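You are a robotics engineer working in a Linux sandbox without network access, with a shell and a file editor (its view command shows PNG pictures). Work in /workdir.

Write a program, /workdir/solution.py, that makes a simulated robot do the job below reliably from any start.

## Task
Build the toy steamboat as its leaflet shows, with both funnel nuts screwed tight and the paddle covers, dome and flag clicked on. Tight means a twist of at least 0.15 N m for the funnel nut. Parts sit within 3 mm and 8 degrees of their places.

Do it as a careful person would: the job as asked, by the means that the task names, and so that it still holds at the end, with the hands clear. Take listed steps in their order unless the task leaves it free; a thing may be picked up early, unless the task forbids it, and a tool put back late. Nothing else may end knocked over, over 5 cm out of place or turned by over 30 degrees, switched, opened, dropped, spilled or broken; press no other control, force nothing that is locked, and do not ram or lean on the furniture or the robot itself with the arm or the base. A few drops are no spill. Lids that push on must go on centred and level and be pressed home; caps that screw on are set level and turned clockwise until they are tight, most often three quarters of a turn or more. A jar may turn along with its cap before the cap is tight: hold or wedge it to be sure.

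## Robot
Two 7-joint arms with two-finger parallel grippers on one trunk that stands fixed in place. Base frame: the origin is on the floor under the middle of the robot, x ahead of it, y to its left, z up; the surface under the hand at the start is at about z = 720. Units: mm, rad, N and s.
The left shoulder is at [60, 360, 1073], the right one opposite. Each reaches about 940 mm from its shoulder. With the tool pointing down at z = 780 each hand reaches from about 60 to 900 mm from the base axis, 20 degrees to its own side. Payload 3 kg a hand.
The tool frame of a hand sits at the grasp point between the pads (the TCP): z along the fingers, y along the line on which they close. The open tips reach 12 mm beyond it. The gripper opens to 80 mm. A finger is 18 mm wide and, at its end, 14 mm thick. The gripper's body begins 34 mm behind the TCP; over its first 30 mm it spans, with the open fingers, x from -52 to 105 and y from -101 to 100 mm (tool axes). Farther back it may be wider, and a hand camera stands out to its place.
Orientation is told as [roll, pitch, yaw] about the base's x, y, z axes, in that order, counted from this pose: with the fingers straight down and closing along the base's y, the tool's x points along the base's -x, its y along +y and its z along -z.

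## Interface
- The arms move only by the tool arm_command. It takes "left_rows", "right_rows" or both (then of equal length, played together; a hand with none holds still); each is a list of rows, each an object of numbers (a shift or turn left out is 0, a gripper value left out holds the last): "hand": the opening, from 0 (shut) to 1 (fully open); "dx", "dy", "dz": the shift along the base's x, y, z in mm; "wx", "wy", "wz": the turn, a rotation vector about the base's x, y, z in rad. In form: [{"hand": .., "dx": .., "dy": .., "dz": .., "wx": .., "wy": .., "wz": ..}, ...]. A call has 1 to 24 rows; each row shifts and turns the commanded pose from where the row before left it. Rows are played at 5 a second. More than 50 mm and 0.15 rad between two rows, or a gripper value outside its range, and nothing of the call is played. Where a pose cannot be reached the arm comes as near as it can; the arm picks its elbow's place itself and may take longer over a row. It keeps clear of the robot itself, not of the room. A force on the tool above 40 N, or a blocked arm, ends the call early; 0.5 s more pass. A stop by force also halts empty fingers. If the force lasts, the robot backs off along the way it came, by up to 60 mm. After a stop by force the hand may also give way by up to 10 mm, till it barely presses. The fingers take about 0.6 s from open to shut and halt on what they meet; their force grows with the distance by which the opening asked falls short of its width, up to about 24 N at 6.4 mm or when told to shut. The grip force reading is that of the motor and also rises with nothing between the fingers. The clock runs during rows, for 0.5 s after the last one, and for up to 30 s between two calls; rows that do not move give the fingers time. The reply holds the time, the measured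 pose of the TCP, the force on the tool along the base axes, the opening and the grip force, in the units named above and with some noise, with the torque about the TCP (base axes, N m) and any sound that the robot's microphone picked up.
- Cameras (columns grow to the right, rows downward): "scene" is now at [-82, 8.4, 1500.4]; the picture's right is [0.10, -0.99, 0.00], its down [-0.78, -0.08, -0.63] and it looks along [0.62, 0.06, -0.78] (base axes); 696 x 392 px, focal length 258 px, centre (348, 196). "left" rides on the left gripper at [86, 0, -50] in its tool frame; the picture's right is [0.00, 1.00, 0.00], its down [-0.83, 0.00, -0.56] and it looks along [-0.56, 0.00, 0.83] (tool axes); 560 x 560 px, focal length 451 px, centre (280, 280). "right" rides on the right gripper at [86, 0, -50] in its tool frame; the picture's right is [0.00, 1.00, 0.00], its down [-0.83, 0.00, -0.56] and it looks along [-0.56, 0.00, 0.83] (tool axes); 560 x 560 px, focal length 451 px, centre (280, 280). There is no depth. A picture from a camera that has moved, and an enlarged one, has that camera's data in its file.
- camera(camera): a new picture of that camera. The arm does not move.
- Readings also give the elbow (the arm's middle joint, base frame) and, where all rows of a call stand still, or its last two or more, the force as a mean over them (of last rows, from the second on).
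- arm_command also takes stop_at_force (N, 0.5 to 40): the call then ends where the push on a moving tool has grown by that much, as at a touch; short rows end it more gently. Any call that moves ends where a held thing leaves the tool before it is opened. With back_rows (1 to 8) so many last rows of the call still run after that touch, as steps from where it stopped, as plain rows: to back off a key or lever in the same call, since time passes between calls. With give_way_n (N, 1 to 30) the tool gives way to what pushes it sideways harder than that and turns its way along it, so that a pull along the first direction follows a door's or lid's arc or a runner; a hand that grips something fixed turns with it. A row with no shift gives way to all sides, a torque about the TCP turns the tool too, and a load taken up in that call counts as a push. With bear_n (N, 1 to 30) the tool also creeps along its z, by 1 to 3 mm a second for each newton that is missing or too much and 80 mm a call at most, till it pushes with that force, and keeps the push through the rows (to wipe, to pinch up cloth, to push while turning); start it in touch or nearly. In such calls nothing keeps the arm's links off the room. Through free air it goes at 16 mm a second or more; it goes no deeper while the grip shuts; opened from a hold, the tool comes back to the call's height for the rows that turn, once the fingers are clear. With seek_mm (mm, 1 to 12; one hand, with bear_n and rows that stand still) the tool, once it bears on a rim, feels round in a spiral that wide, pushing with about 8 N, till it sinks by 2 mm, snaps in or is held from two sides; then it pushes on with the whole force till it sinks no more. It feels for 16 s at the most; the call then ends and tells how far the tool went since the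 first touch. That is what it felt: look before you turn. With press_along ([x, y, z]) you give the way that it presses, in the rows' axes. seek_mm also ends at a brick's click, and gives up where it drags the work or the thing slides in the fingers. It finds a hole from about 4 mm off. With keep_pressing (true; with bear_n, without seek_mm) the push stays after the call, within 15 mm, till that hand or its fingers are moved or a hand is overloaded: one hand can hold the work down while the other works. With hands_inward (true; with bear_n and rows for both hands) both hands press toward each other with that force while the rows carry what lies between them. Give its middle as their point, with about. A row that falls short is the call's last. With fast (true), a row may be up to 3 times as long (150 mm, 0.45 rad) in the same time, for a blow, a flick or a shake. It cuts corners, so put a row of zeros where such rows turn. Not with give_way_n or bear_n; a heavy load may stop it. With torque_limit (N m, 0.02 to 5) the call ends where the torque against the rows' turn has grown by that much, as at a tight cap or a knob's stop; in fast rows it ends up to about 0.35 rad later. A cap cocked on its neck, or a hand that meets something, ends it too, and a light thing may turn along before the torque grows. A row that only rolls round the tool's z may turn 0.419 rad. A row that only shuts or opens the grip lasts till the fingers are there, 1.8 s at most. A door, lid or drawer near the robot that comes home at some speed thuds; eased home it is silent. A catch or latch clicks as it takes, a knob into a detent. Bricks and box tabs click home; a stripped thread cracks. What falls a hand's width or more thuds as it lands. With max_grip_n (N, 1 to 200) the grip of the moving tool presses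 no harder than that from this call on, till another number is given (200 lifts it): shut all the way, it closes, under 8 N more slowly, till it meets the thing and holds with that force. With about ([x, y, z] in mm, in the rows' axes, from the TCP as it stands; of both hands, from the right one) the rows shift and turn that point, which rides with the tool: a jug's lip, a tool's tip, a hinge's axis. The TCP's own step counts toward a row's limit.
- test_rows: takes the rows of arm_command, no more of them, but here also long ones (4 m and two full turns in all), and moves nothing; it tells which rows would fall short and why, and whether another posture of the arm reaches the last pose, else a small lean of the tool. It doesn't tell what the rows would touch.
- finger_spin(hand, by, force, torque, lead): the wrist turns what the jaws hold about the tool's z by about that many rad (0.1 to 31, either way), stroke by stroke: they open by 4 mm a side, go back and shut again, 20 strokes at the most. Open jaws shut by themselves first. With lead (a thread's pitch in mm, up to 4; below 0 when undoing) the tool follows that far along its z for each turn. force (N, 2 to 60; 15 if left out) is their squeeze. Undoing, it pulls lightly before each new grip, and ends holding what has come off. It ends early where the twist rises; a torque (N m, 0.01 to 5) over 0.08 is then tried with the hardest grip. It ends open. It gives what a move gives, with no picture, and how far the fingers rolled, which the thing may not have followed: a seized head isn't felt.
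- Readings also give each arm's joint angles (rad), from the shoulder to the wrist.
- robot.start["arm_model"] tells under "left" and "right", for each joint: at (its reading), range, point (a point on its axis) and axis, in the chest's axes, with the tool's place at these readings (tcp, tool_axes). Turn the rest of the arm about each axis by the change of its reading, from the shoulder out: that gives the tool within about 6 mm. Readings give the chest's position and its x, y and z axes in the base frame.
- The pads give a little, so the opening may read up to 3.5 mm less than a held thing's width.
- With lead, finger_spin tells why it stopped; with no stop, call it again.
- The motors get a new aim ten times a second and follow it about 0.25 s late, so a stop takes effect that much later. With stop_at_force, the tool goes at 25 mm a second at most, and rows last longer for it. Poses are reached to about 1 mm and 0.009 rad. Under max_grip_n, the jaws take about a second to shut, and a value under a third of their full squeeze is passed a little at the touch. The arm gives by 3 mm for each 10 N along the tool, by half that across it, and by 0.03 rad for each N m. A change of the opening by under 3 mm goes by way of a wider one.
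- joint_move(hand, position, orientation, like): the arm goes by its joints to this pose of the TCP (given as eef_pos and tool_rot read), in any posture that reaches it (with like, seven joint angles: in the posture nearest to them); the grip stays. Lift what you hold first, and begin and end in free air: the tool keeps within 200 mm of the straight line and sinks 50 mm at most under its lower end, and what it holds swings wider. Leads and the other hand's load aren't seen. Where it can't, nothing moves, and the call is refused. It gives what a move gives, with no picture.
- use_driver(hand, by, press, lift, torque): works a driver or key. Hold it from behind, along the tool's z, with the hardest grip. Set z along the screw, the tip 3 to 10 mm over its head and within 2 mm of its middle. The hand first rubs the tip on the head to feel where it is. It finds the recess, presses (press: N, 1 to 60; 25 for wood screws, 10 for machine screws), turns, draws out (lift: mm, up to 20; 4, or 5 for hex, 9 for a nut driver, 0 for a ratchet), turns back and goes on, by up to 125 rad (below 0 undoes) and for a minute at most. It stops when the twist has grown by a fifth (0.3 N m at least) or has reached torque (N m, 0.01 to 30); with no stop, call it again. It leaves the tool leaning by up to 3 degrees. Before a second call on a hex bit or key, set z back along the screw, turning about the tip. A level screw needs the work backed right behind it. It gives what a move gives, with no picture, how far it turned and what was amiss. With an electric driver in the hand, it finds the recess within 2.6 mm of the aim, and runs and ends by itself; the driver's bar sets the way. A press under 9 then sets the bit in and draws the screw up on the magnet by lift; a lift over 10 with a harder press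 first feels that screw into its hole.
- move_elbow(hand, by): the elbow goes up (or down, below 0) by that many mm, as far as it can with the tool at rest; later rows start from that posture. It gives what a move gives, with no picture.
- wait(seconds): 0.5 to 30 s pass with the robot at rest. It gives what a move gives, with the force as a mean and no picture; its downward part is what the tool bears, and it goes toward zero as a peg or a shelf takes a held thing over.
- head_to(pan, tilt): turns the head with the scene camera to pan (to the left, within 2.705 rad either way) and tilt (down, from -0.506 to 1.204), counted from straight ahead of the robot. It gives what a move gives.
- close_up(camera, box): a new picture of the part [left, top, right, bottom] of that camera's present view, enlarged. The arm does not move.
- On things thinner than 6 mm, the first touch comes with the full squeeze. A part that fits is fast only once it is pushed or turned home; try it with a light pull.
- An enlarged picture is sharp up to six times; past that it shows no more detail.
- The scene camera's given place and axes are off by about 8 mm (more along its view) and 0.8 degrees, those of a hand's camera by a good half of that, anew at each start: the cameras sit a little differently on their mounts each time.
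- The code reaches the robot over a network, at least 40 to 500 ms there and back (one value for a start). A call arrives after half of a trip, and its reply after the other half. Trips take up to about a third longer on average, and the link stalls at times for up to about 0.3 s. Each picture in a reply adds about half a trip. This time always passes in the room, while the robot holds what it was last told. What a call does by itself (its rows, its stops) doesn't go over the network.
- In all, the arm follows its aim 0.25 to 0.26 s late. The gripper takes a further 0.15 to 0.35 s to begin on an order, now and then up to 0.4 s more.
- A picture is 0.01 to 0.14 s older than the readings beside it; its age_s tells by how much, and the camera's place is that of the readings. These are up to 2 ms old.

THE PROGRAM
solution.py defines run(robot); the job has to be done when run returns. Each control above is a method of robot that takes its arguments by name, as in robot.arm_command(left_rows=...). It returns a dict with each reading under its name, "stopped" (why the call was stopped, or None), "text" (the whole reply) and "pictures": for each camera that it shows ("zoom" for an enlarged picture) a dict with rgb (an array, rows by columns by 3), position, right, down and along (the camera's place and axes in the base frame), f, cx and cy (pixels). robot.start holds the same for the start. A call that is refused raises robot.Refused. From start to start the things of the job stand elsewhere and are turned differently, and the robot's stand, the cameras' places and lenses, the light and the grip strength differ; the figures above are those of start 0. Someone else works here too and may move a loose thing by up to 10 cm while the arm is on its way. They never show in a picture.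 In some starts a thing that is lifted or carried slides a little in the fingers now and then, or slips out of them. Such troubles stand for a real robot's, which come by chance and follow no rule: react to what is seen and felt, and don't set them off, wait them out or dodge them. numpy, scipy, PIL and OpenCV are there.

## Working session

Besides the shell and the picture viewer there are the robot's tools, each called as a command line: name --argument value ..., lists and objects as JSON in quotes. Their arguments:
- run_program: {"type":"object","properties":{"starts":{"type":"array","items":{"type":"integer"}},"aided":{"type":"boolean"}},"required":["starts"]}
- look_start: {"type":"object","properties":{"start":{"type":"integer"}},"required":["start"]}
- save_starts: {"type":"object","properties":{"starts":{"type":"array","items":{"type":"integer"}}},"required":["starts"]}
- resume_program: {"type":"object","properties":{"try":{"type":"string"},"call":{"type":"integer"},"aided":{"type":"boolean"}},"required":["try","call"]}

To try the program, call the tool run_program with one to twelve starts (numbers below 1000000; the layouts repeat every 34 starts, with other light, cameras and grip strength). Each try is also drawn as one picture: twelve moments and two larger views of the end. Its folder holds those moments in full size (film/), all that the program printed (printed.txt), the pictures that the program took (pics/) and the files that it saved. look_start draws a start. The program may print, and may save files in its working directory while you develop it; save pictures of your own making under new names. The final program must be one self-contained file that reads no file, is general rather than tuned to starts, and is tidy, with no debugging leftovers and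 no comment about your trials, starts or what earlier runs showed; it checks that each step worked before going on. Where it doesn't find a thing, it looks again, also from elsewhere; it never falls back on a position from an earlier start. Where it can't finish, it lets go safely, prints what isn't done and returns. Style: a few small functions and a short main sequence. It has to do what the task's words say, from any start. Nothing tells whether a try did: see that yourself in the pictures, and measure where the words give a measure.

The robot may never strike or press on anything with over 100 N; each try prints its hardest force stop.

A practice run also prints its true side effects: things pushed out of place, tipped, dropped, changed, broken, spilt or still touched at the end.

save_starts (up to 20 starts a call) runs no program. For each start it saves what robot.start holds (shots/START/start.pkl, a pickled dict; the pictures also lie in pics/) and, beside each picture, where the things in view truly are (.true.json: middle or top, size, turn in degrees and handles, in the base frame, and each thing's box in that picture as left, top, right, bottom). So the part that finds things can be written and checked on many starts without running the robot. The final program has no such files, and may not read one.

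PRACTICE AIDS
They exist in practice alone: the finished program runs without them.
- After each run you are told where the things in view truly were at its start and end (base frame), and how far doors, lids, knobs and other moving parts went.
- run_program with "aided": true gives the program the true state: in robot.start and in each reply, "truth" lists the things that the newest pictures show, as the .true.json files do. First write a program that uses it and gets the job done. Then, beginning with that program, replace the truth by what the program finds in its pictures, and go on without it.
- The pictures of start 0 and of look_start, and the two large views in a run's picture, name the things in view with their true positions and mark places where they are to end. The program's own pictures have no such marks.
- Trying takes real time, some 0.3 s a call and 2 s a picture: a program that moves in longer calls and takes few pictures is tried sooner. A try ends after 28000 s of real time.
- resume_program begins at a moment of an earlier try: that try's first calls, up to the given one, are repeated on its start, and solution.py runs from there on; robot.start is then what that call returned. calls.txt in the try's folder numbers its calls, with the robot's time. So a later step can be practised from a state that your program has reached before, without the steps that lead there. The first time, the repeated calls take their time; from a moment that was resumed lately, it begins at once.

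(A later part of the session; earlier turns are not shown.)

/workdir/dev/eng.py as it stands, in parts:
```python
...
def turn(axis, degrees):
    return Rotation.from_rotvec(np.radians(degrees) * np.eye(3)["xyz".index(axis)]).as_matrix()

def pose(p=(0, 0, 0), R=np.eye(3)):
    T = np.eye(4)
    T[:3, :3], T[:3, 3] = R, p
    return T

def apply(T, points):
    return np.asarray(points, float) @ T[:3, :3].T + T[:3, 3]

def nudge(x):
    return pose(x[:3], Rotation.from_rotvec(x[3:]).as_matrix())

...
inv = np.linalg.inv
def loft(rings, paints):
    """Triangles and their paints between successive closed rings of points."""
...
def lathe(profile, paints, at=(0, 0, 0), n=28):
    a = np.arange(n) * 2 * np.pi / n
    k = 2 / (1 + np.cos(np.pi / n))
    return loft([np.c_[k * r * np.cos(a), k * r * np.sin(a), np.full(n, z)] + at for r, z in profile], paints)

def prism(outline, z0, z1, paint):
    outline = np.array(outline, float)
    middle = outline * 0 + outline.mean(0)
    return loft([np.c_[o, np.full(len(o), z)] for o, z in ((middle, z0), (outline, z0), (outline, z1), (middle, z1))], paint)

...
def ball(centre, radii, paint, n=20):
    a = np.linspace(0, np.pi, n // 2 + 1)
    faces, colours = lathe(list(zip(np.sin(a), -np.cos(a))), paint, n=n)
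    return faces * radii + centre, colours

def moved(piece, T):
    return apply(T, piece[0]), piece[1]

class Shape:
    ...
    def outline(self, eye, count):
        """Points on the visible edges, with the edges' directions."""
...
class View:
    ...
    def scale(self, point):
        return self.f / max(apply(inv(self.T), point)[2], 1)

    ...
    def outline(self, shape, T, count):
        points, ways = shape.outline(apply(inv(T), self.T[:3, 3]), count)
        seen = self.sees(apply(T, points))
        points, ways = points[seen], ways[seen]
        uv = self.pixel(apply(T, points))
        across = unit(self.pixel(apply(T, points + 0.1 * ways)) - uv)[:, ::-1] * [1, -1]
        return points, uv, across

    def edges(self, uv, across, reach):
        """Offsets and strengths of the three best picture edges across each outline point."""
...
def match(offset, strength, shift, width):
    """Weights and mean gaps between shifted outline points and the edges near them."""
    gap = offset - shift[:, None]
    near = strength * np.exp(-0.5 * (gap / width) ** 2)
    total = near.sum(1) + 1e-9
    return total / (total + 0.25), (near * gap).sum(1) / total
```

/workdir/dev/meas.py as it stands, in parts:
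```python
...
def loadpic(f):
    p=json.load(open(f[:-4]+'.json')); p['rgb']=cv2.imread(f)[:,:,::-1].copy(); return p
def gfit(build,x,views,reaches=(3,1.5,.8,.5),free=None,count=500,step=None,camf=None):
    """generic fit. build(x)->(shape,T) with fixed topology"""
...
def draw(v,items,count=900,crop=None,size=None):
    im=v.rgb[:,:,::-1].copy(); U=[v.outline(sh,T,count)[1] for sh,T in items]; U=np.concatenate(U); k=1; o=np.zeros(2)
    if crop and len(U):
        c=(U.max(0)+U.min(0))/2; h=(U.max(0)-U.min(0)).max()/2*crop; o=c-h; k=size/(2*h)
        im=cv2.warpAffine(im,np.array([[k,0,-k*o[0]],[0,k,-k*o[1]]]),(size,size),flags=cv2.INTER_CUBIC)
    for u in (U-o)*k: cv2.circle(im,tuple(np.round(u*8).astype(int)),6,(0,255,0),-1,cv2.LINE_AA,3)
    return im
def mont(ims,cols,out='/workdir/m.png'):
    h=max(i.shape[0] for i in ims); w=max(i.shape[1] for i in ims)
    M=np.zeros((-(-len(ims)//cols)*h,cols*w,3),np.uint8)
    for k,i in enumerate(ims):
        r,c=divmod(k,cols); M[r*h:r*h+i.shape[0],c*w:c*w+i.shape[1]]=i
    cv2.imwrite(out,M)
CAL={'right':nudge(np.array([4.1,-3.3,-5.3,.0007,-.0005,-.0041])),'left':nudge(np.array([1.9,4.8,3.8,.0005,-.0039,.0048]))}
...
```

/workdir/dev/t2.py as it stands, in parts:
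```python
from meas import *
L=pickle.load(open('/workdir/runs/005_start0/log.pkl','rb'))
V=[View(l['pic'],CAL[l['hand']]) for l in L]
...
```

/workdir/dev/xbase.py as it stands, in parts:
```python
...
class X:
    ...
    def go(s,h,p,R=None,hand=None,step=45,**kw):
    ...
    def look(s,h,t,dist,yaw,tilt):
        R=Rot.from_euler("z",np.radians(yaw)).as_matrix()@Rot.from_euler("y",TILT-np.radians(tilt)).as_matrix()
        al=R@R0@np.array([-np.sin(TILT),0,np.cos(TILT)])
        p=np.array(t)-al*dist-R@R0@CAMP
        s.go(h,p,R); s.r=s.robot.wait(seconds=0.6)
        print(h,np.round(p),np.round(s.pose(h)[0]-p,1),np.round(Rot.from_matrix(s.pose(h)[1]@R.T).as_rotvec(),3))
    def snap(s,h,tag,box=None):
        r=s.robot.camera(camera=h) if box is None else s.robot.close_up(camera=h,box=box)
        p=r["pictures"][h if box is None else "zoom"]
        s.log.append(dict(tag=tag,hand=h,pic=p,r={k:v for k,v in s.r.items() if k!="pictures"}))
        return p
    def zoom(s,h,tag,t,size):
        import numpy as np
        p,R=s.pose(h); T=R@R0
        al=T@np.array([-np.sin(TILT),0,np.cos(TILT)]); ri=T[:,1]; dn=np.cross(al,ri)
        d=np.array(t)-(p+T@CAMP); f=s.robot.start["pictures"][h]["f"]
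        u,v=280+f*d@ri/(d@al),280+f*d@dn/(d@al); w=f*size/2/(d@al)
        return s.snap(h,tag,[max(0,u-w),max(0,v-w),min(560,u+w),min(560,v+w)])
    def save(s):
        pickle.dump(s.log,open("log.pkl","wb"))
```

View /workdir/m.png

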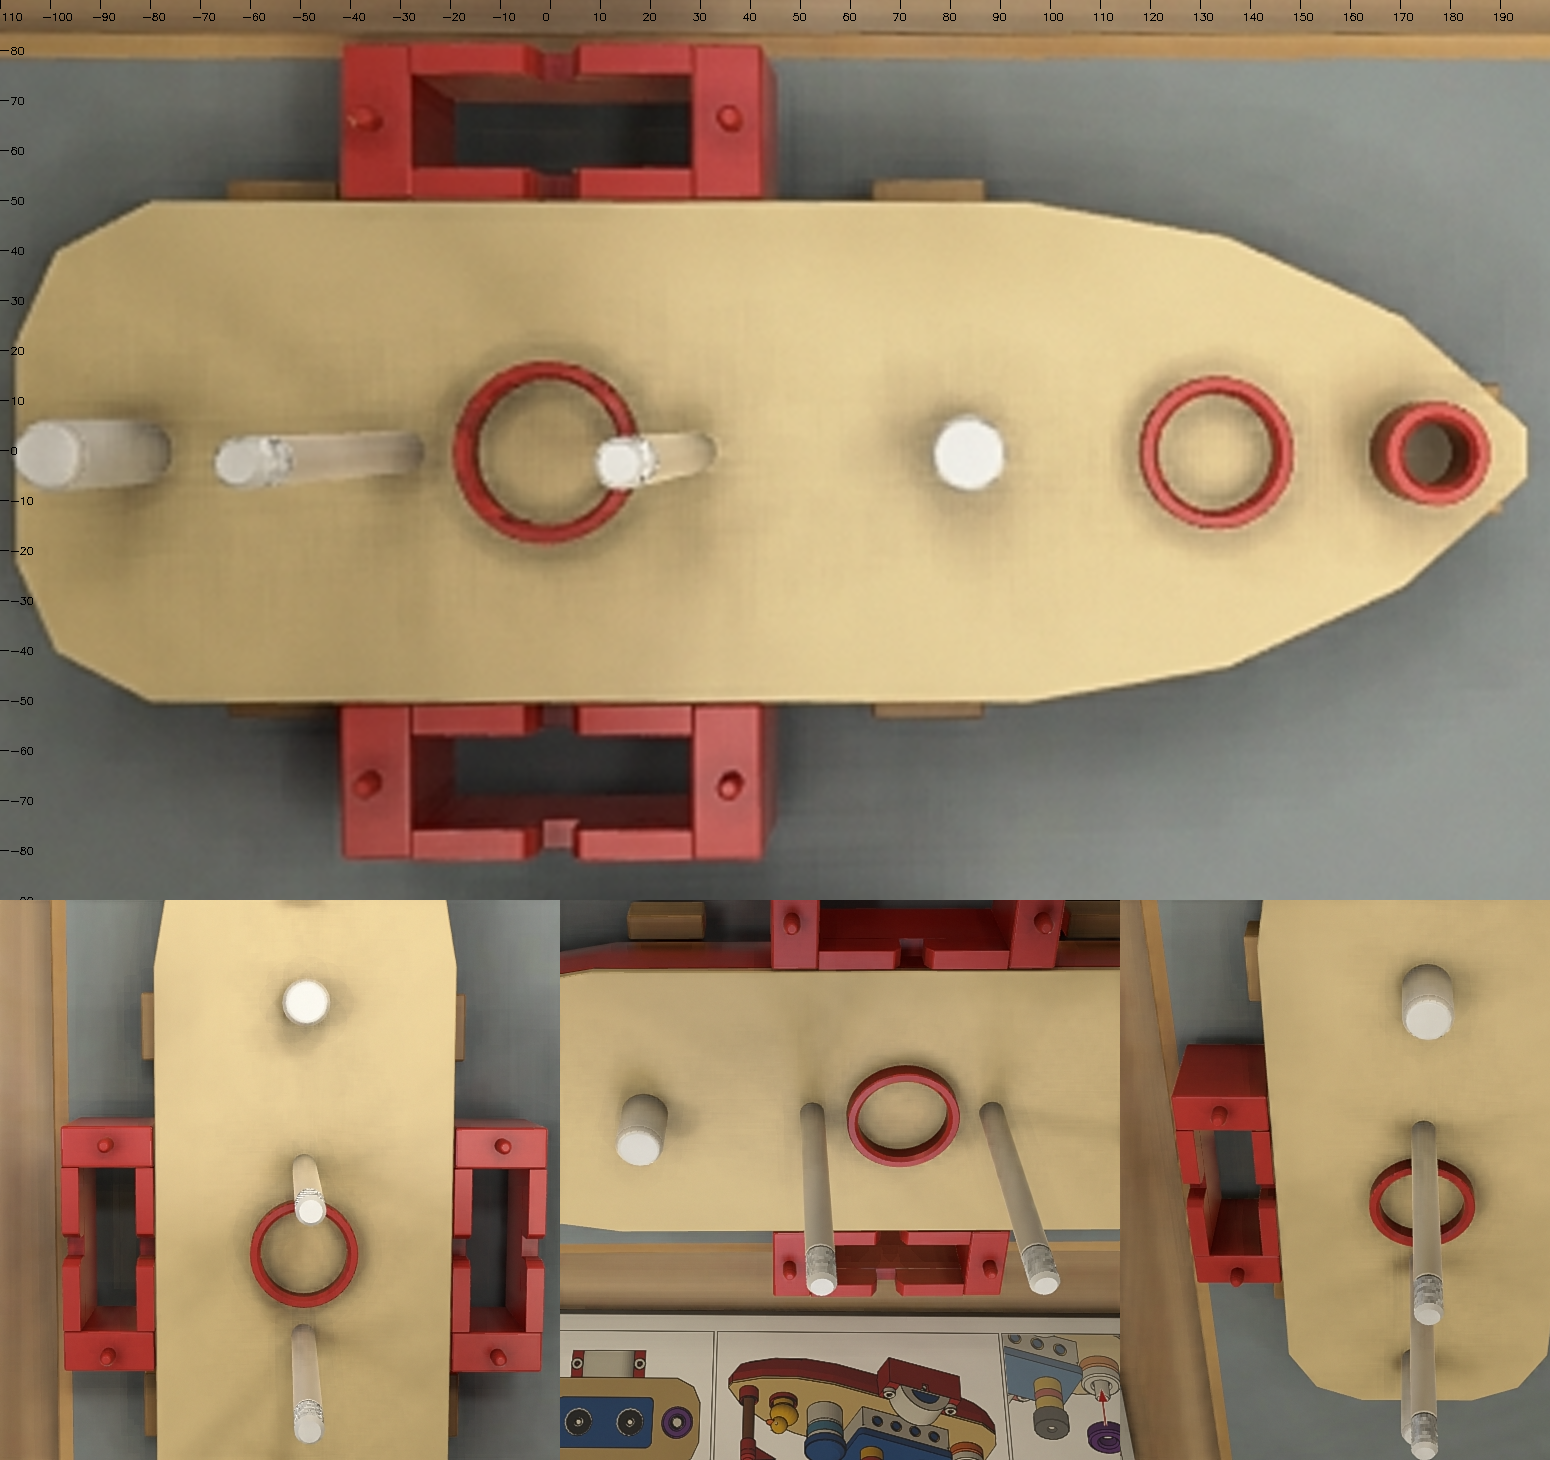

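```bash
cd /workdir/dev; cat >> eng.py <<'EOF'

def jacobian(view, T, points, across):
    """Pixel shifts across the edges for small moves of a thing in its own frame."""
    M = inv(view.T) @ T
    q = apply(M, points)
    push = np.c_[across, -(across * q[:, :2]).sum(1) / q[:, 2]] * view.f / q[:, 2:] @ M[:3, :3]
    return np.c_[push, np.cross(points, push)], push @ M[:3, :3].T, q
EOF
cat > t3.py <<'EOF'
from meas import *
L=pickle.load(open('/workdir/runs/005_start0/log.pkl','rb'))
V=[View(l['pic'],CAL[l['hand']]) for l in L]
TH=pose((629.5,96,762),turn('z',-90))
D=dict(sx=-107,sy=20,s2x=-99,s2y=40,s3x=-80,w=50,b1x=96,b2x=136,b2y=43,b3x=171,b3y=27,b4x=195,b4y=5,
 bx=42,by=82,bz=0.01,ix=28,iy0=56,iy1=76,px=36,py=66,pr=2,ph=6,ro=18,ri=15,rh=5,stx=29,str=4,sth=84,pox=-82,por=6.5,poh=38,hx=83,hr=7,hh=19,dx=132.5,dro=15,dri=12,dh=5,mx=173,mro=10,mri=6.6,mh=13,slot=3.5,sd=7)
def hull(d):
    half=[(d['sx'],d['sy']),(d['s2x'],d['s2y']),(d['s3x'],d['w']),(d['b1x'],d['w']),(d['b2x'],d['b2y']),(d['b3x'],d['b3y']),(d['b4x'],d['b4y'])]
    P=[prism([(x,-y) for x,y in half]+half[::-1],-1.5,0,'deck')]
    def ring(x,ro,ri,h): return lathe([(ro,0),(ro,h),(ri,h),(ri,0)],'red',(x,0,0))
    def post(x,y,r,h,c,z=0): return lathe([(r,z),(r,h-c),(r-c,h),(0,h)],'white',(x,y,0),n=16)
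    P+=[ring(0,d['ro'],d['ri'],d['rh']),ring(d['dx'],d['dro'],d['dri'],d['dh']),ring(d['mx'],d['mro'],d['mri'],d['mh'])]
    P+=[post(d['stx'],0,d['str'],d['sth'],1),post(-d['stx'],0,d['str'],d['sth'],1),post(d['pox'],0,d['por'],d['poh'],1),post(d['hx'],0,d['hr'],d['hh'],1)]
    for s in (1,-1):
        rect=lambda x,y0,y1,z:np.array([(-x,y0,z),(x,y0,z),(x,y1,z),(-x,y1,z)])*[s,s,1]
        P.append(loft([rect(d['bx'],50.1,d['by'],-28),rect(d['bx'],50.1,d['by'],d['bz']),rect(d['ix'],d['iy0'],d['iy1'],d['bz']),rect(d['ix'],d['iy0'],d['iy1'],-28)],'red'))
        P+=[post(k*d['px'],s*d['py'],d['pr'],d['ph'],.7,d['bz']) for k in (1,-1)]
    return Shape(*P)
def calib(sh,T,C,V,H,reaches=(3,1.5,.8,.5)):
    hs=list(C)
    for reach in reaches:
        rows=[]
        for v,h in zip(V,H):
            v.T=v.told@C[h]; pts,uv,ac=v.outline(sh,T,600); s=v.scale(T[:3,3])
            J,push,q=jacobian(v,T,pts,ac); JJ=np.zeros((len(J),18)); JJ[:,:6]=J; k=6+6*hs.index(h); JJ[:,k:k+6]=-np.c_[push,np.cross(q,push)]
            o,st=v.edges(uv,ac,max(2.5*reach*s,2)); rows.append((JJ/s,o/s,st,np.full(len(J),1/s)))
        J,o,st,px=(np.concatenate(z) for z in zip(*rows)); dx=np.zeros(18)
        for wd in np.geomspace(reach,reach/2.5,8):
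            w,g=match(o,st,J@dx,np.maximum(wd,.7*px)[:,None]); dx+=np.linalg.solve((J.T*w)@J+.05*np.eye(len(dx)),J.T@(w*g))
        T=T@nudge(dx[:6]); C={h:C[h]@nudge(dx[6+6*i:12+6*i]) for i,h in enumerate(hs)}
    for v,h in zip(V,H): v.T=v.told@C[h]
    print('calib',w.mean(),np.sqrt((w*g*g).sum()/w.sum()),T[:3,3],Rotation.from_matrix(T[:3,:3]).as_euler('xyz',True))
    for h in hs: print(h,C[h][:3,3],Rotation.from_matrix(C[h][:3,:3]).as_rotvec()*1000)
    return T,C
H=[l['hand'] for l in L]; C=CAL; K=list(D)
if __name__=='__main__':
  for it in range(2):
    TH,C=calib(hull(D),TH,C,V,H)
    x,q=gfit(lambda x:(hull(dict(zip(K,x))),TH),[D[k] for k in K],V,(1.5,.8,.5) if it==0 else (.6,.4),count=700); D=dict(zip(K,x)); print(q,{k:round(float(v),2) for k,v in D.items()})
  TH,C=calib(hull(D),TH,C,V,H,(.5,.4))
  pickle.dump((D,TH,C),open('hull0.pkl','wb'))
  sh=hull(D)
  for i in list(range(0,44,4))+list(range(44,54)):
    vs=V[i:i+4] if i<44 else [V[i]]
    x,q=gfit(lambda x:(sh,TH@pose(np.r_[x,0])),np.zeros(2),vs,(.8,.5)); print(L[i]['hand'],L[i]['tag'],x,np.round(q,2))
  mont([draw(V[k],[(sh,TH)]) for k in (6,14,41,42,43,15)],3)
EOF
time python3 t3.py
```

```text
calib 0.4995763363952071 0.3726791001619757 [629.16  96.06 764.34] [ -0.1    0.08 -90.01]
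right [ 3.11 -3.32 -7.85] [ 0.11  2.33 -4.02]
left [4.51 9.44 5.46] [ 7.26 -6.06  4.53]
(np.float64(0.5564679610030165), np.float64(0.3151406232548851)) {'sx': -106.88, 'sy': 22.02, 's2x': -98.83, 's2y': 40.12, 's3x': -79.92, 'w': 50.07, 'b1x': 95.73, 'b2x': 135.37, 'b2y': 43.11, 'b3x': 170.9, 'b3y': 26.82, 'b4x': 195.44, 'b4y': 4.93, 'bx': 41.85, 'by': 81.75, 'bz': -0.02, 'ix': 28.23, 'iy0': 56.79, 'iy1': 75.85, 'px': 36.16, 'py': 66.25, 'pr': 2.39, 'ph': 7.98, 'ro': 17.96, 'ri': 14.41, 'rh': 5.49, 'stx': 29.08, 'str': 3.89, 'sth': 82.38, 'pox': -82.28, 'por': 6.42, 'poh': 36.04, 'hx': 83.24, 'hr': 7.17, 'hh': 20.31, 'dx': 132.26, 'dro': 15.05, 'dri': 11.38, 'dh': 5.42, 'mx': 173.5, 'mro': 9.93, 'mri': 6.67, 'mh': 13.54, 'slot': 3.5, 'sd': 7.0}
calib 0.5536750559993271 0.3212149547011484 [629.09  96.04 764.4 ] [ -0.09   0.1  -89.94]
right [ 3.07 -3.28 -8.  ] [ 0.14  2.46 -5.34]
left [ 4.48 10.47  5.38] [10.41 -5.85  3.7 ]
(np.float64(0.5496935032175232), np.float64(0.31271484463235577)) {'sx': -106.89, 'sy': 22.07, 's2x': -98.87, 's2y': 40.1, 's3x': -79.99, 'w': 50.08, 'b1x': 95.69, 'b2x': 135.28, 'b2y': 43.14, 'b3x': 171.0, 'b3y': 26.78, 'b4x': 195.48, 'b4y': 4.93, 'bx': 41.87, 'by': 81.75, 'bz': -0.02, 'ix': 28.25, 'iy0': 56.8, 'iy1': 75.86, 'px': 36.22, 'py': 66.14, 'pr': 2.5, 'ph': 8.13, 'ro': 17.98, 'ri': 14.39, 'rh': 5.5, 'stx': 29.08, 'str': 3.9, 'sth': 82.37, 'pox': -82.29, 'por': 6.41, 'poh': 35.99, 'hx': 83.29, 'hr': 7.25, 'hh': 20.15, 'dx': 132.26, 'dro': 15.04, 'dri': 11.38, 'dh': 5.48, 'mx': 173.52, 'mro': 9.93, 'mri': 6.65, 'mh': 13.67, 'slot': 3.5, 'sd': 7.0}
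calib 0.5479260660602029 0.31894608152639503 [629.08  96.04 764.41] [ -0.09   0.11 -89.93]
right [ 3.04 -3.29 -8.05] [ 0.09  2.54 -5.43]
left [ 3.99 11.37  5.41] [13.14 -4.27  3.32]
right hull_0_0 [0.08 0.01] [0.66 0.24]
right hull_0_35 [-0.13  0.13] [0.62 0.26]
right hull_45_35 [-0.06 -0.07] [0.62 0.24]
right hull_90_35 [-0.01 -0.04] [0.65 0.22]
right hull_90_5 [0.18 0.08] [0.68 0.22]
right hull_135_20 [-0.12  0.1 ] [0.65 0.25]
right hull_180_10 [ 0.13 -0.02] [0.65 0.25]
right hull_90_30 [0.29 0.07] [0.66 0.22]
right hull_0_30 [-0.2   0.01] [0.63 0.23]
right hull_-45_30 [0.19 0.05] [0.63 0.25]
right hull_-20_55 [-0.07 -0.  ] [0.6  0.26]
left hull_0_0 [-2.26  0.  ] [0.66 0.35]
left hull_0_35 [-2.77 -0.41] [0.58 0.42]
left hull_-45_35 [-0.43  0.8 ] [0.57 0.4 ]
left hull_-90_35 [ 1.26 -0.54] [0.52 0.47]
left hull_-90_5 [ 2.   -0.27] [0.62 0.36]
left hull_-135_20 [ 2.59 -2.54] [0.59 0.39]
left hull_-180_10 [ 1.84 -0.56] [0.23 0.54]
left hull_-90_30 [ 0.98 -0.23] [0.53 0.49]
left hull_0_30 [-2.6  -0.44] [0.6  0.38]
left hull_45_30 [ 0.55 -2.36] [0.27 0.67]
real	1m20.130s
user	2m1.802s
sys	0m3.735s
```

View /workdir/m.png

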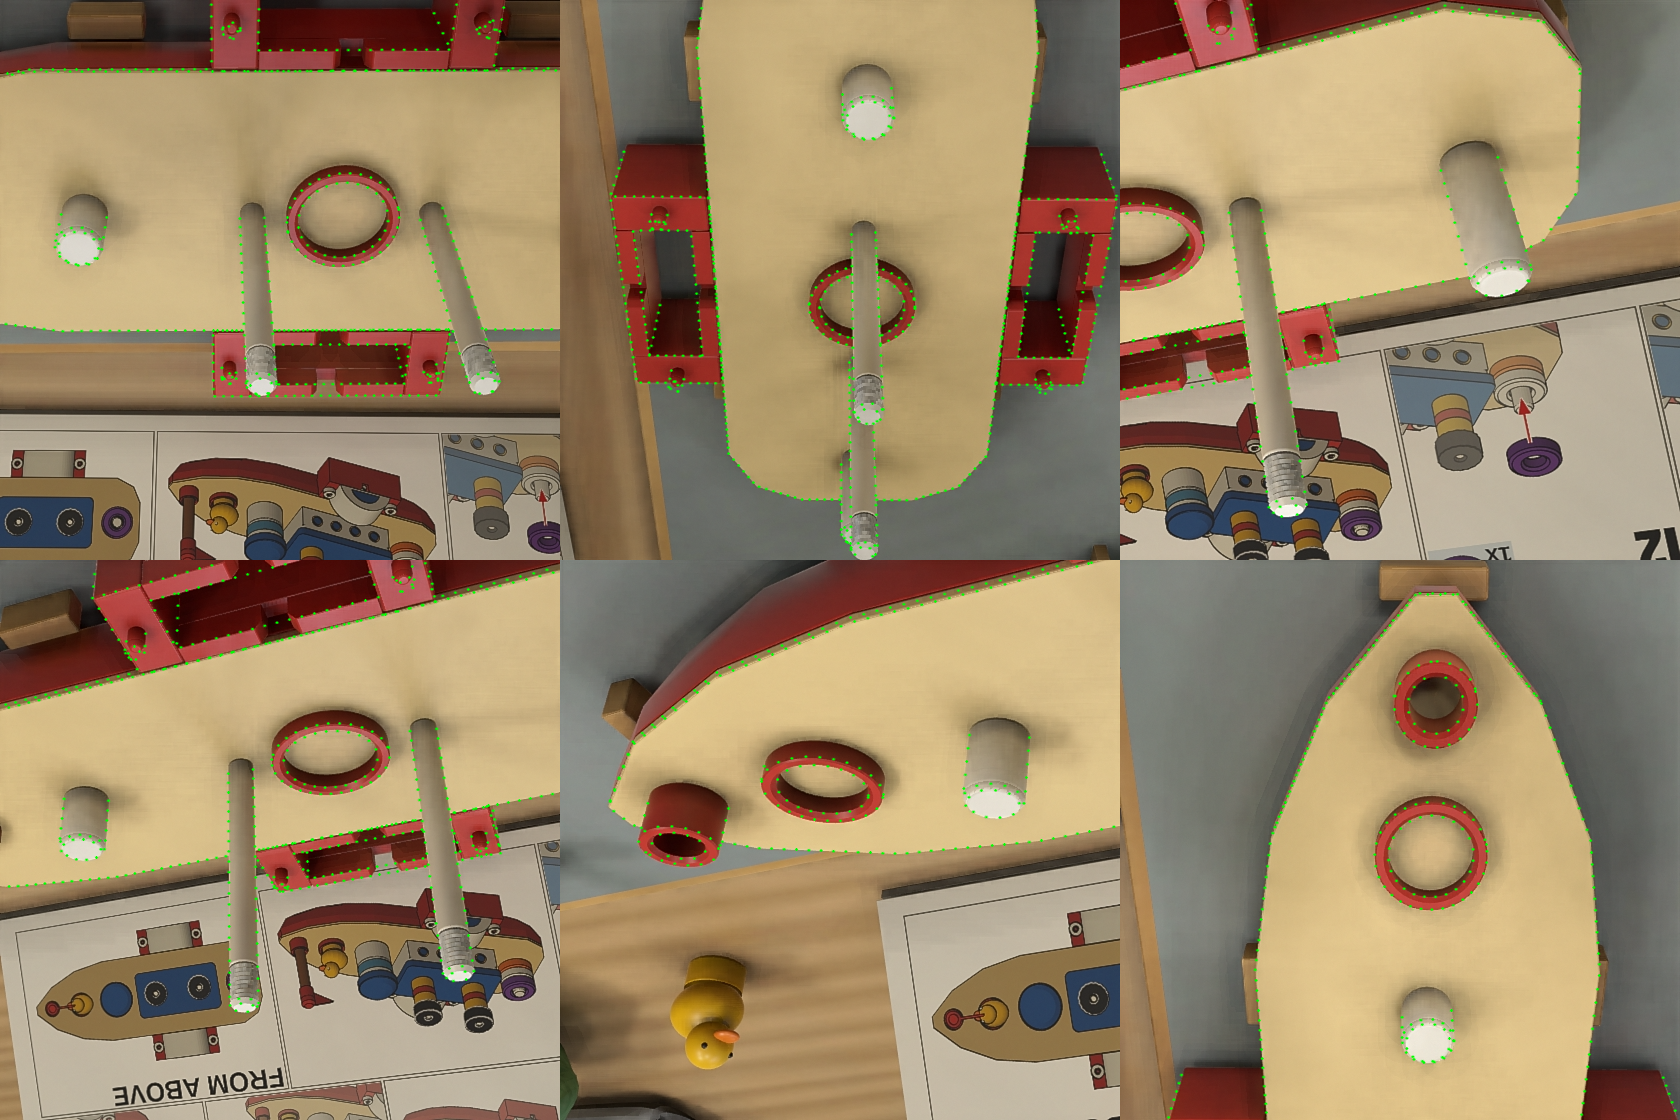

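```bash
cd /workdir/dev; cat > t4.py <<'EOF'
from t3 import *
D,TH0,_=pickle.load(open('hull0.pkl','rb'))
D.update(stx=29,pox=-82,hx=83,dx=132,mx=173,px=36,py=66,w=50,b4x=195,sx=-106.7,s2x=-98.6,s3x=-79.7,b3x=170.5,b2x=135,b1x=95.5)
sh=hull(D)
def calib1(sh,T,C,V,fk,reaches=(6,4,3,1.5,.8,.5,.4),fitf=True):
    for v in V: v.f0=getattr(v,'f0',v.f)
    for reach in reaches:
        rows=[]
        for v in V:
            v.T=v.told@C; v.f=v.f0*fk; pts,uv,ac=v.outline(sh,T,600); s=v.scale(T[:3,3])
            J,push,q=jacobian(v,T,pts,ac); JJ=np.c_[J,-push,-np.cross(q,push),((uv-v.centre)*ac).sum(1)*fitf]
            o,st=v.edges(uv,ac,max(2.5*reach*s,2)); rows.append((JJ/s,o/s,st,np.full(len(J),1/s)))
        J,o,st,px=(np.concatenate(z) for z in zip(*rows)); dx=np.zeros(13)
        for wd in np.geomspace(reach,reach/2.5,8):
            w,g=match(o,st,J@dx,np.maximum(wd,.7*px)[:,None]); dx+=np.linalg.solve((J.T*w)@J+.05*np.eye(len(dx)),J.T@(w*g))
        T=T@nudge(dx[:6]); C=C@nudge(dx[6:12]); fk*=1+dx[12]
    for v in V: v.T=v.told@C; v.f=v.f0*fk
    print('calib %.3f %.3f'%(w.mean(),np.sqrt((w*g*g).sum()/w.sum())),T[:3,3],Rotation.from_matrix(T[:3,:3]).as_euler('xyz',True),C[:3,3],Rotation.from_matrix(C[:3,:3]).as_rotvec()*1000,fk)
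    return T,C,fk
if __name__=='__main__':
 for fitf in (0,1):
  for h,vs in (('right',V[:44:4]),('right',V[:44]),('left',V[44:])):
    T,C,fk=calib1(sh,TH0,CAL[h],vs,1,fitf=fitf)
    if h=='left':
      for v in vs: print(gfit(lambda x:(sh,T@pose(np.r_[x,0])),np.zeros(2),[v],(1.5,.8,.5))[0],end=' ')
      print()
EOF
time python3 t4.py
```

```text
calib 0.650 0.346 [629.22  95.89 764.34] [ -0.12   0.12 -89.98] [ 2.83 -3.31 -7.36] [ 0.06  2.96 -4.54] 1.0
calib 0.615 0.267 [629.18  95.92 764.38] [ -0.09   0.11 -89.96] [ 2.93 -3.2  -7.47] [ 0.31  2.73 -4.86] 1.0
calib 0.645 0.338 [626.43  96.18 762.88] [ -0.09   0.03 -89.8 ] [0.14 3.83 8.06] [-1.34  0.45  0.21] 1.0
[0.26 0.03] [0.02 0.06] [0.02 0.2 ] [ 0.02 -0.2 ] [-0.16  0.03] [-0.12  0.02] [ 0.14 -0.11] [-0.31  0.13] [0.19 0.06] [ 0.   -0.16] 
calib 0.650 0.346 [629.21  95.9  764.44] [ -0.13   0.13 -89.97] [ 2.86 -3.11 -5.68] [ 0.59  2.92 -4.69] 0.9945000534957397
calib 0.616 0.267 [629.18  95.93 764.44] [ -0.1    0.12 -89.97] [ 2.98 -3.05 -5.74] [ 0.78  2.63 -4.62] 0.9944648496970626
calib 0.643 0.337 [626.45  96.18 762.98] [ -0.1    0.03 -89.83] [0.21 4.02 9.3 ] [-0.82  0.23  0.7 ] 0.9956843390321819
[0.24 0.04] [0.02 0.05] [0.05 0.2 ] [ 0.07 -0.19] [-0.16  0.02] [-0.15  0.02] [ 0.11 -0.1 ] [-0.27  0.13] [0.18 0.05] [-0.01 -0.16] 
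real	0m26.248s
user	0m45.587s
sys	0m1.702s
```

```bash
cd /workdir/dev
cat > t5.py <<'EOF'
from meas import *
F=sorted(glob.glob('/workdir/runs/006_start0/pics/*_zoom.png'))
C={'r':(nudge(np.array([2.98,-3.05,-5.74,.00078,.00263,-.00462])),.9945),'l':(nudge(np.array([.21,4.02,9.3,-.0008,.0002,.0007])),.9957)}
V=[]
for i,f in enumerate(F):
    c,k=C['r' if i<20 else 'l']; v=View(loadpic(f),c); v.f*=k; V.append(v)
def rrect(a,b,r,n=4):
    return [(sx*(a-r)+r*np.cos(t),sy*(b-r)+r*np.sin(t)) for q,(sx,sy) in enumerate(((1,1),(-1,1),(-1,-1),(1,-1))) for t in (np.linspace(0,1,n)+q)*np.pi/2]
def hole(x,r,h,p): return lathe([(r,h+.02),(0,h+.02)],p,(x,0,0),n=16)
def disc(x,r,h,p): return lathe([(r,h-1),(r,h+.02),(0,h+.02)],p,(x,0,0),n=16)
def arc(R,h,n=13):
    a=np.arcsin((R-h)/R); t=np.linspace(a,np.pi-a,n); return np.c_[R*np.cos(t),R*np.sin(t)-(R-h)]
UP=pose(R=turn('x',90))
S=dict(
ballast=(lambda r,h,c:[lathe([(0,0),(r,0),(r,h-c),(r-c,h),(0,h)],'steel')],[14,22,1],[0,1],(431,-114,729,0,0,0)),
dome=(lambda r,h,r2,H:[lathe([(0,0),(r,0),(r,h)]+[(r2*np.cos(a),h+(H-h)*np.sin(a)) for a in np.linspace(0,np.pi/2,6)],'blue')],[21,10,20,17],[2,3],(420,-186,729,0,0,0)),
flag=(lambda r,h,r2,H,L,z0,z1,zt:[lathe([(0,0),(r,0),(r,h),(r2,H),(0,H)],'red'),moved(prism([(-L,zt),(-6,z0),(-6,z1)],-.75,.75,'red'),UP)],[7.5,22,5,25,33,7,23,15],[4,5,6],(396,-285,720,0,0,-15)),
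buoy=(lambda ro,ri,h,c:[lathe([(ri+c,0),(ro-c,0),(ro-.3*c,.3*c),(ro,c),(ro,h-c),(ro-.3*c,h-.3*c),(ro-c,h),(ri+c,h),(ri+.3*c,h-.3*c),(ri,h-c),(ri,c),(ri+.3*c,.3*c),(ri+c,0)],'white')],[17.3,7,11,3],[7,8],(445,-342,720,0,0,0)),
nut=(lambda r,ri,h:[lathe([(ri,0),(r,0),(r,h),(ri,h),(ri,0)],'black')],[14.7,4.3,14],[30,31],(479,186,729,0,0,0)),
duck=(lambda r,h,bx,bz,a,b,c,hx,hz,hr,kx,kz,ka,kb,kc:[lathe([(0,0),(r,0),(r,h),(0,h)],'yellow'),ball((bx,0,bz),(a,b,c),'yellow'),ball((hx,0,hz),(hr,hr,hr),'yellow'),ball((kx,0,kz),(ka,kb,kc),'orange',12)],[11,9,-1,20,14,12.5,12,4,35,8,13,33,4.5,4,2],[11,12,13],(790,-192,720,0,0,107)),
mast=(lambda r,h,r2,H:[lathe([(r,12),(r,h),(r2,h),(r2,H-1),(r2-1,H),(0,H)],'brown')],[6,66,4,78],[14,15],(680,-190,729,0,0,0)),
roof=(lambda a,b,h,r,x,hr:[prism(rrect(a,b,r),0,h,'blue'),disc(x,hr,h,'black'),disc(-x,hr,h,'black')],[54,28,8,7,29,4.6],[16,17],(411,60,737,0,0,90)),
cabin=(lambda a,b,h,r,x,hr:[prism(rrect(a,b,r),0,h,'white'),disc(x,hr,h,'black'),disc(-x,hr,h,'black')],[50,26,28,3,29,4.6],[18,19],(495,65,729,0,0,92)),
funnel=(lambda r,h,z0,z1,rc,ri,c:[lathe([(0,0),(r,0),(r,z0),(r,z1),(r,h),(rc,h),(ri,h-c),(ri,1)],['yellow','yellow','red']+['yellow']*4)],[11.8,34,14,22,6,4.5,1.5],[20,21],(394,456,720,0,0,0)),
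cover=(lambda R,h,w,x,er,ei,eh:[moved(prism(arc(R,h),-w,w,'white'),UP)]+[lathe([(er,0),(er,eh),(ei,eh),(ei,0)],'white',(k*x,0,0),n=16) for k in (1,-1)],[30,24,15,36,7,3,7],[22,23,24],(486,420,720,0,0,-23)),
wheel=(lambda R,w,t,ar,al:[moved(p,UP) for p in [lathe([(0,-w),(R,-w),(R,t-w),(0,t-w)],'green'),lathe([(0,w-t),(R,w-t),(R,w),(0,w)],'green'),lathe([(0,-al),(ar,-al),(ar,al),(0,al)],'white',n=12)]],[24,8,2,2.5,14],[25,26,27],(420,306,759,0,0,90)),
house=(lambda r,h,z0,z1,sr,H:[lathe([(0,0),(r,0),(r,z0),(r,z1),(r,h),(sr,h),(sr,H-1),(sr-1,H),(0,H)],['white','white','teal']+['white']*5)],[19,42,27,37,6,48],[28,29],(365,284,725,0,-16,0)),
)
if __name__=='__main__':
  ims=[]
  for n in (sys.argv[1:] or S):
    b,d,idx,p=S[n]; vs=[V[i] for i in idx]; sh=Shape(*b(*d))
    mk=lambda x:pose(x[:3],Rotation.from_euler('xyz',x[3:6],True).as_matrix())
    p=np.array(p,float); fr=[0,1,2,5]+([3,4] if n=='house' else [])
    p,q=gfit(lambda x:(sh,mk(x)),p,vs,(6,4,3,2,1.5,1),free=fr,count=300)
    x,q=gfit(lambda x:(Shape(*b(*x[6:])),mk(x)),np.r_[p,d],vs,(1.5,1,.7,.5,.3),free=fr+list(range(6,6+len(d))),count=400)
    print(n,x[:6],dict(zip(b.__code__.co_varnames,x[6:].round(2).tolist())),np.round(q,2))
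    ims+=[draw(v,[(Shape(*b(*x[6:])),mk(x))],250,1.3,260) for v in vs]
  mont(ims,6)
EOF
time python3 t5.py
```

```text
ballast [ 432.66 -113.69  729.05    0.      0.      5.25] {'r': 13.49, 'h': 21.96, 'c': 0.87} [0.56 0.1 ]
dome [ 426.47 -184.56  727.52    0.      0.     -3.75] {'r': 20.92, 'h': 10.06, 'r2': 20.69, 'H': 18.14} [0.6 0.1]
flag [ 401.99 -282.35  719.97    0.      0.    -16.25] {'r': 7.83, 'h': 19.88, 'r2': 4.67, 'H': 22.91, 'L': 31.72, 'z0': 3.23, 'z1': 21.09, 'zt': 12.37} [0.62 0.1 ]
buoy [ 446.04 -341.77  721.12    0.      0.     -0.52] {'ro': 17.4, 'ri': 7.61, 'h': 8.98, 'c': 0.42} [0.61 0.09]
nut [477.66 187.17 726.99   0.     0.    -1.02] {'r': 14.93, 'ri': 4.33, 'h': 13.92} [0.59 0.12]
duck [ 791.29 -192.07  720.81    0.      0.    107.13] {'r': 10.83, 'h': 9.93, 'bx': -1.04, 'bz': 17.86, 'a': 15.08, 'b': 12.62, 'c': 11.01, 'hx': 4.95, 'hz': 33.04, 'hr': 8.75, 'kx': 14.27, 'kz': 31.97, 'ka': 5.2, 'kb': 4.72, 'kc': 1.9} [0.71 0.08]
mast [ 681.67 -189.27  728.47    0.      0.     25.31] {'r': 5.84, 'h': 65.99, 'r2': 3.81, 'H': 78.09} [0.6 0.1]
roof [412.01  60.51 737.02   0.     0.    89.98] {'a': 53.76, 'b': 27.83, 'h': 7.6, 'r': 5.72, 'x': 29.0, 'hr': 4.69} [0.77 0.08]
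cabin [496.26  65.57 729.39   0.     0.    91.95] {'a': 49.92, 'b': 25.92, 'h': 27.09, 'r': 0.27, 'x': 29.05, 'hr': 4.67} [0.72 0.08]
funnel [392.2  456.73 718.41   0.     0.    -8.2 ] {'r': 11.93, 'h': 33.1, 'z0': 12.37, 'z1': 20.03, 'rc': 6.06, 'ri': 4.55, 'c': 1.45} [0.71 0.09]
cover [503.74 426.79 718.98   0.     0.   -22.18] {'R': 30.2, 'h': 22.75, 'w': 15.46, 'x': 36.07, 'er': 6.68, 'ei': 2.89, 'eh': 4.71} [0.62 0.12]
wheel [418.92 306.72 757.23   0.     0.    91.94] {'R': 23.05, 'w': 7.83, 't': -0.1, 'ar': 2.88, 'al': 15.84} [0.28 0.14]
house [364.04 284.21 723.07   0.31 -15.49  -1.37] {'r': 19.02, 'h': 41.78, 'z0': 21.81, 'z1': 35.45, 'sr': 5.93, 'H': 47.75} [0.67 0.08]
real	0m30.316s
user	0m30.846s
sys	0m0.720s
```

View /workdir/m.png

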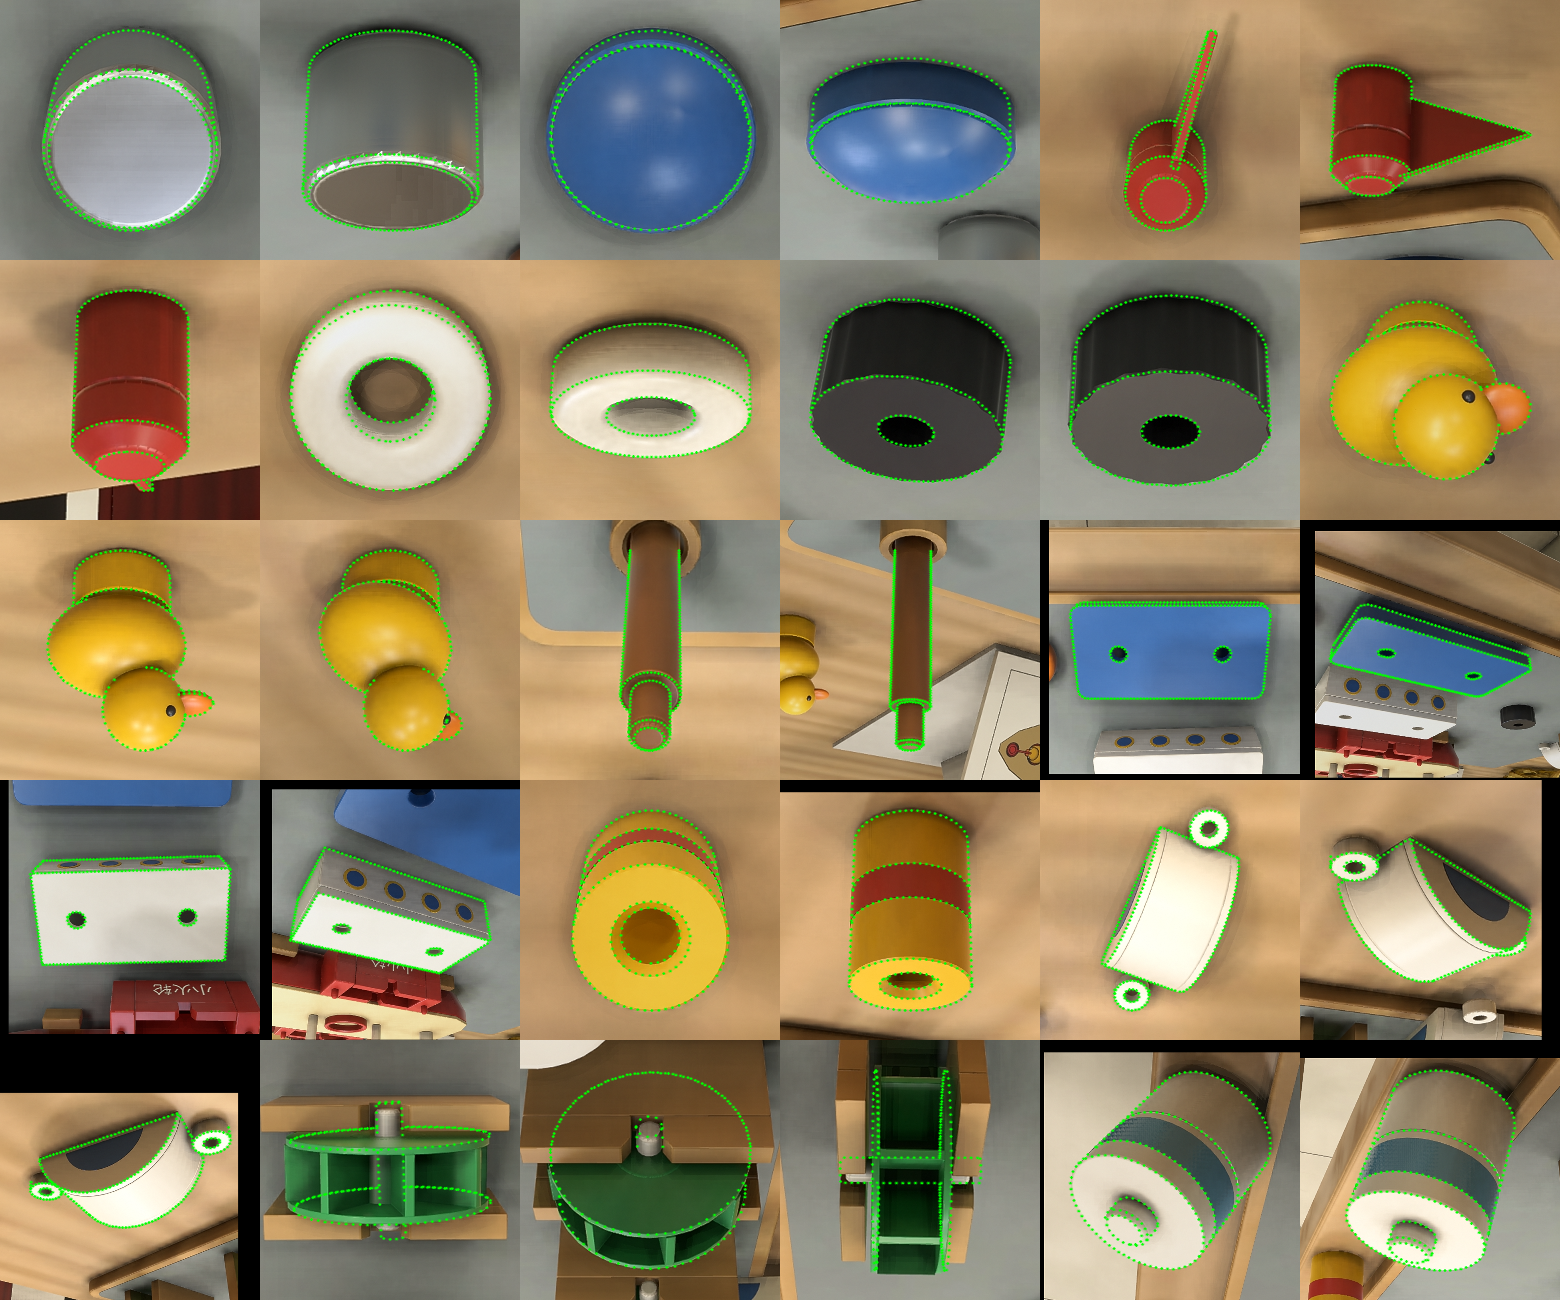

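```bash
cd /workdir
cat dev/xbase.py > solution.py; cat >> solution.py <<'EOF'
def run(robot):
    x=X(robot)
    Z=lambda a:Rot.from_euler("z",a,degrees=True).as_matrix()
    Y=lambda a:Rot.from_euler("y",a,degrees=True).as_matrix()
    print(robot.test_rows(left_rows=[dict(dx=-200,dz=-100),dict(dx=-100),dict(dx=900)]))
    x.go("right",[560,-120,1000],np.eye(3),hand=0.4)
    x.go("left",[560,330,1000],Z(-90))
    x.look("left",[540,-120,1045],380,-90,88); x.snap("left","gripper"); x.zoom("left","fingers",[540,-120,1045],200)
    x.go("right",[560,-120,1000],Z(90)); x.zoom("left","fingers",[560,-120,1045],230)
    x.go("right",[560,-120,1000],Rot.from_euler("x",70,degrees=True).as_matrix()); x.zoom("left","fingers",[560,-150,1010],260)
    x.go("right",[560,-120,1000],np.eye(3))
    x.snap("right","own",[130,380,430,560])
    x.go("left",[500,400,1050],Z(-90))
    def probe(name,p,R,z1,hand):
        x.go("right",[p[0],p[1],870],R,hand=hand); x.r=robot.wait(seconds=.5); x.go("right",[p[0],p[1],825],R)
        r=x.go("right",[p[0],p[1],z1],R,step=6,stop_at_force=3)
        print(name,r["right_eef_pos"],r["right_force"],r["right_wrist_torque"],"height above deck",round(r["right_eef_pos"][2]-764.4,1))
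        x.go("right",[p[0],p[1],870],R)
    probe("wheel",[629.2-66,96],Z(90),779,0.3)
    probe("ballast",[629.2,96],Z(90),784,0.4)
    probe("ballast15",[629.2,96],Z(90)@Y(15),784,0.4)
    probe("ballast-15",[629.2,96],Z(90)@Y(-15),784,0.4)
    print(x.r["text"])
    x.save()
EOF
```

```text
(no output)
```

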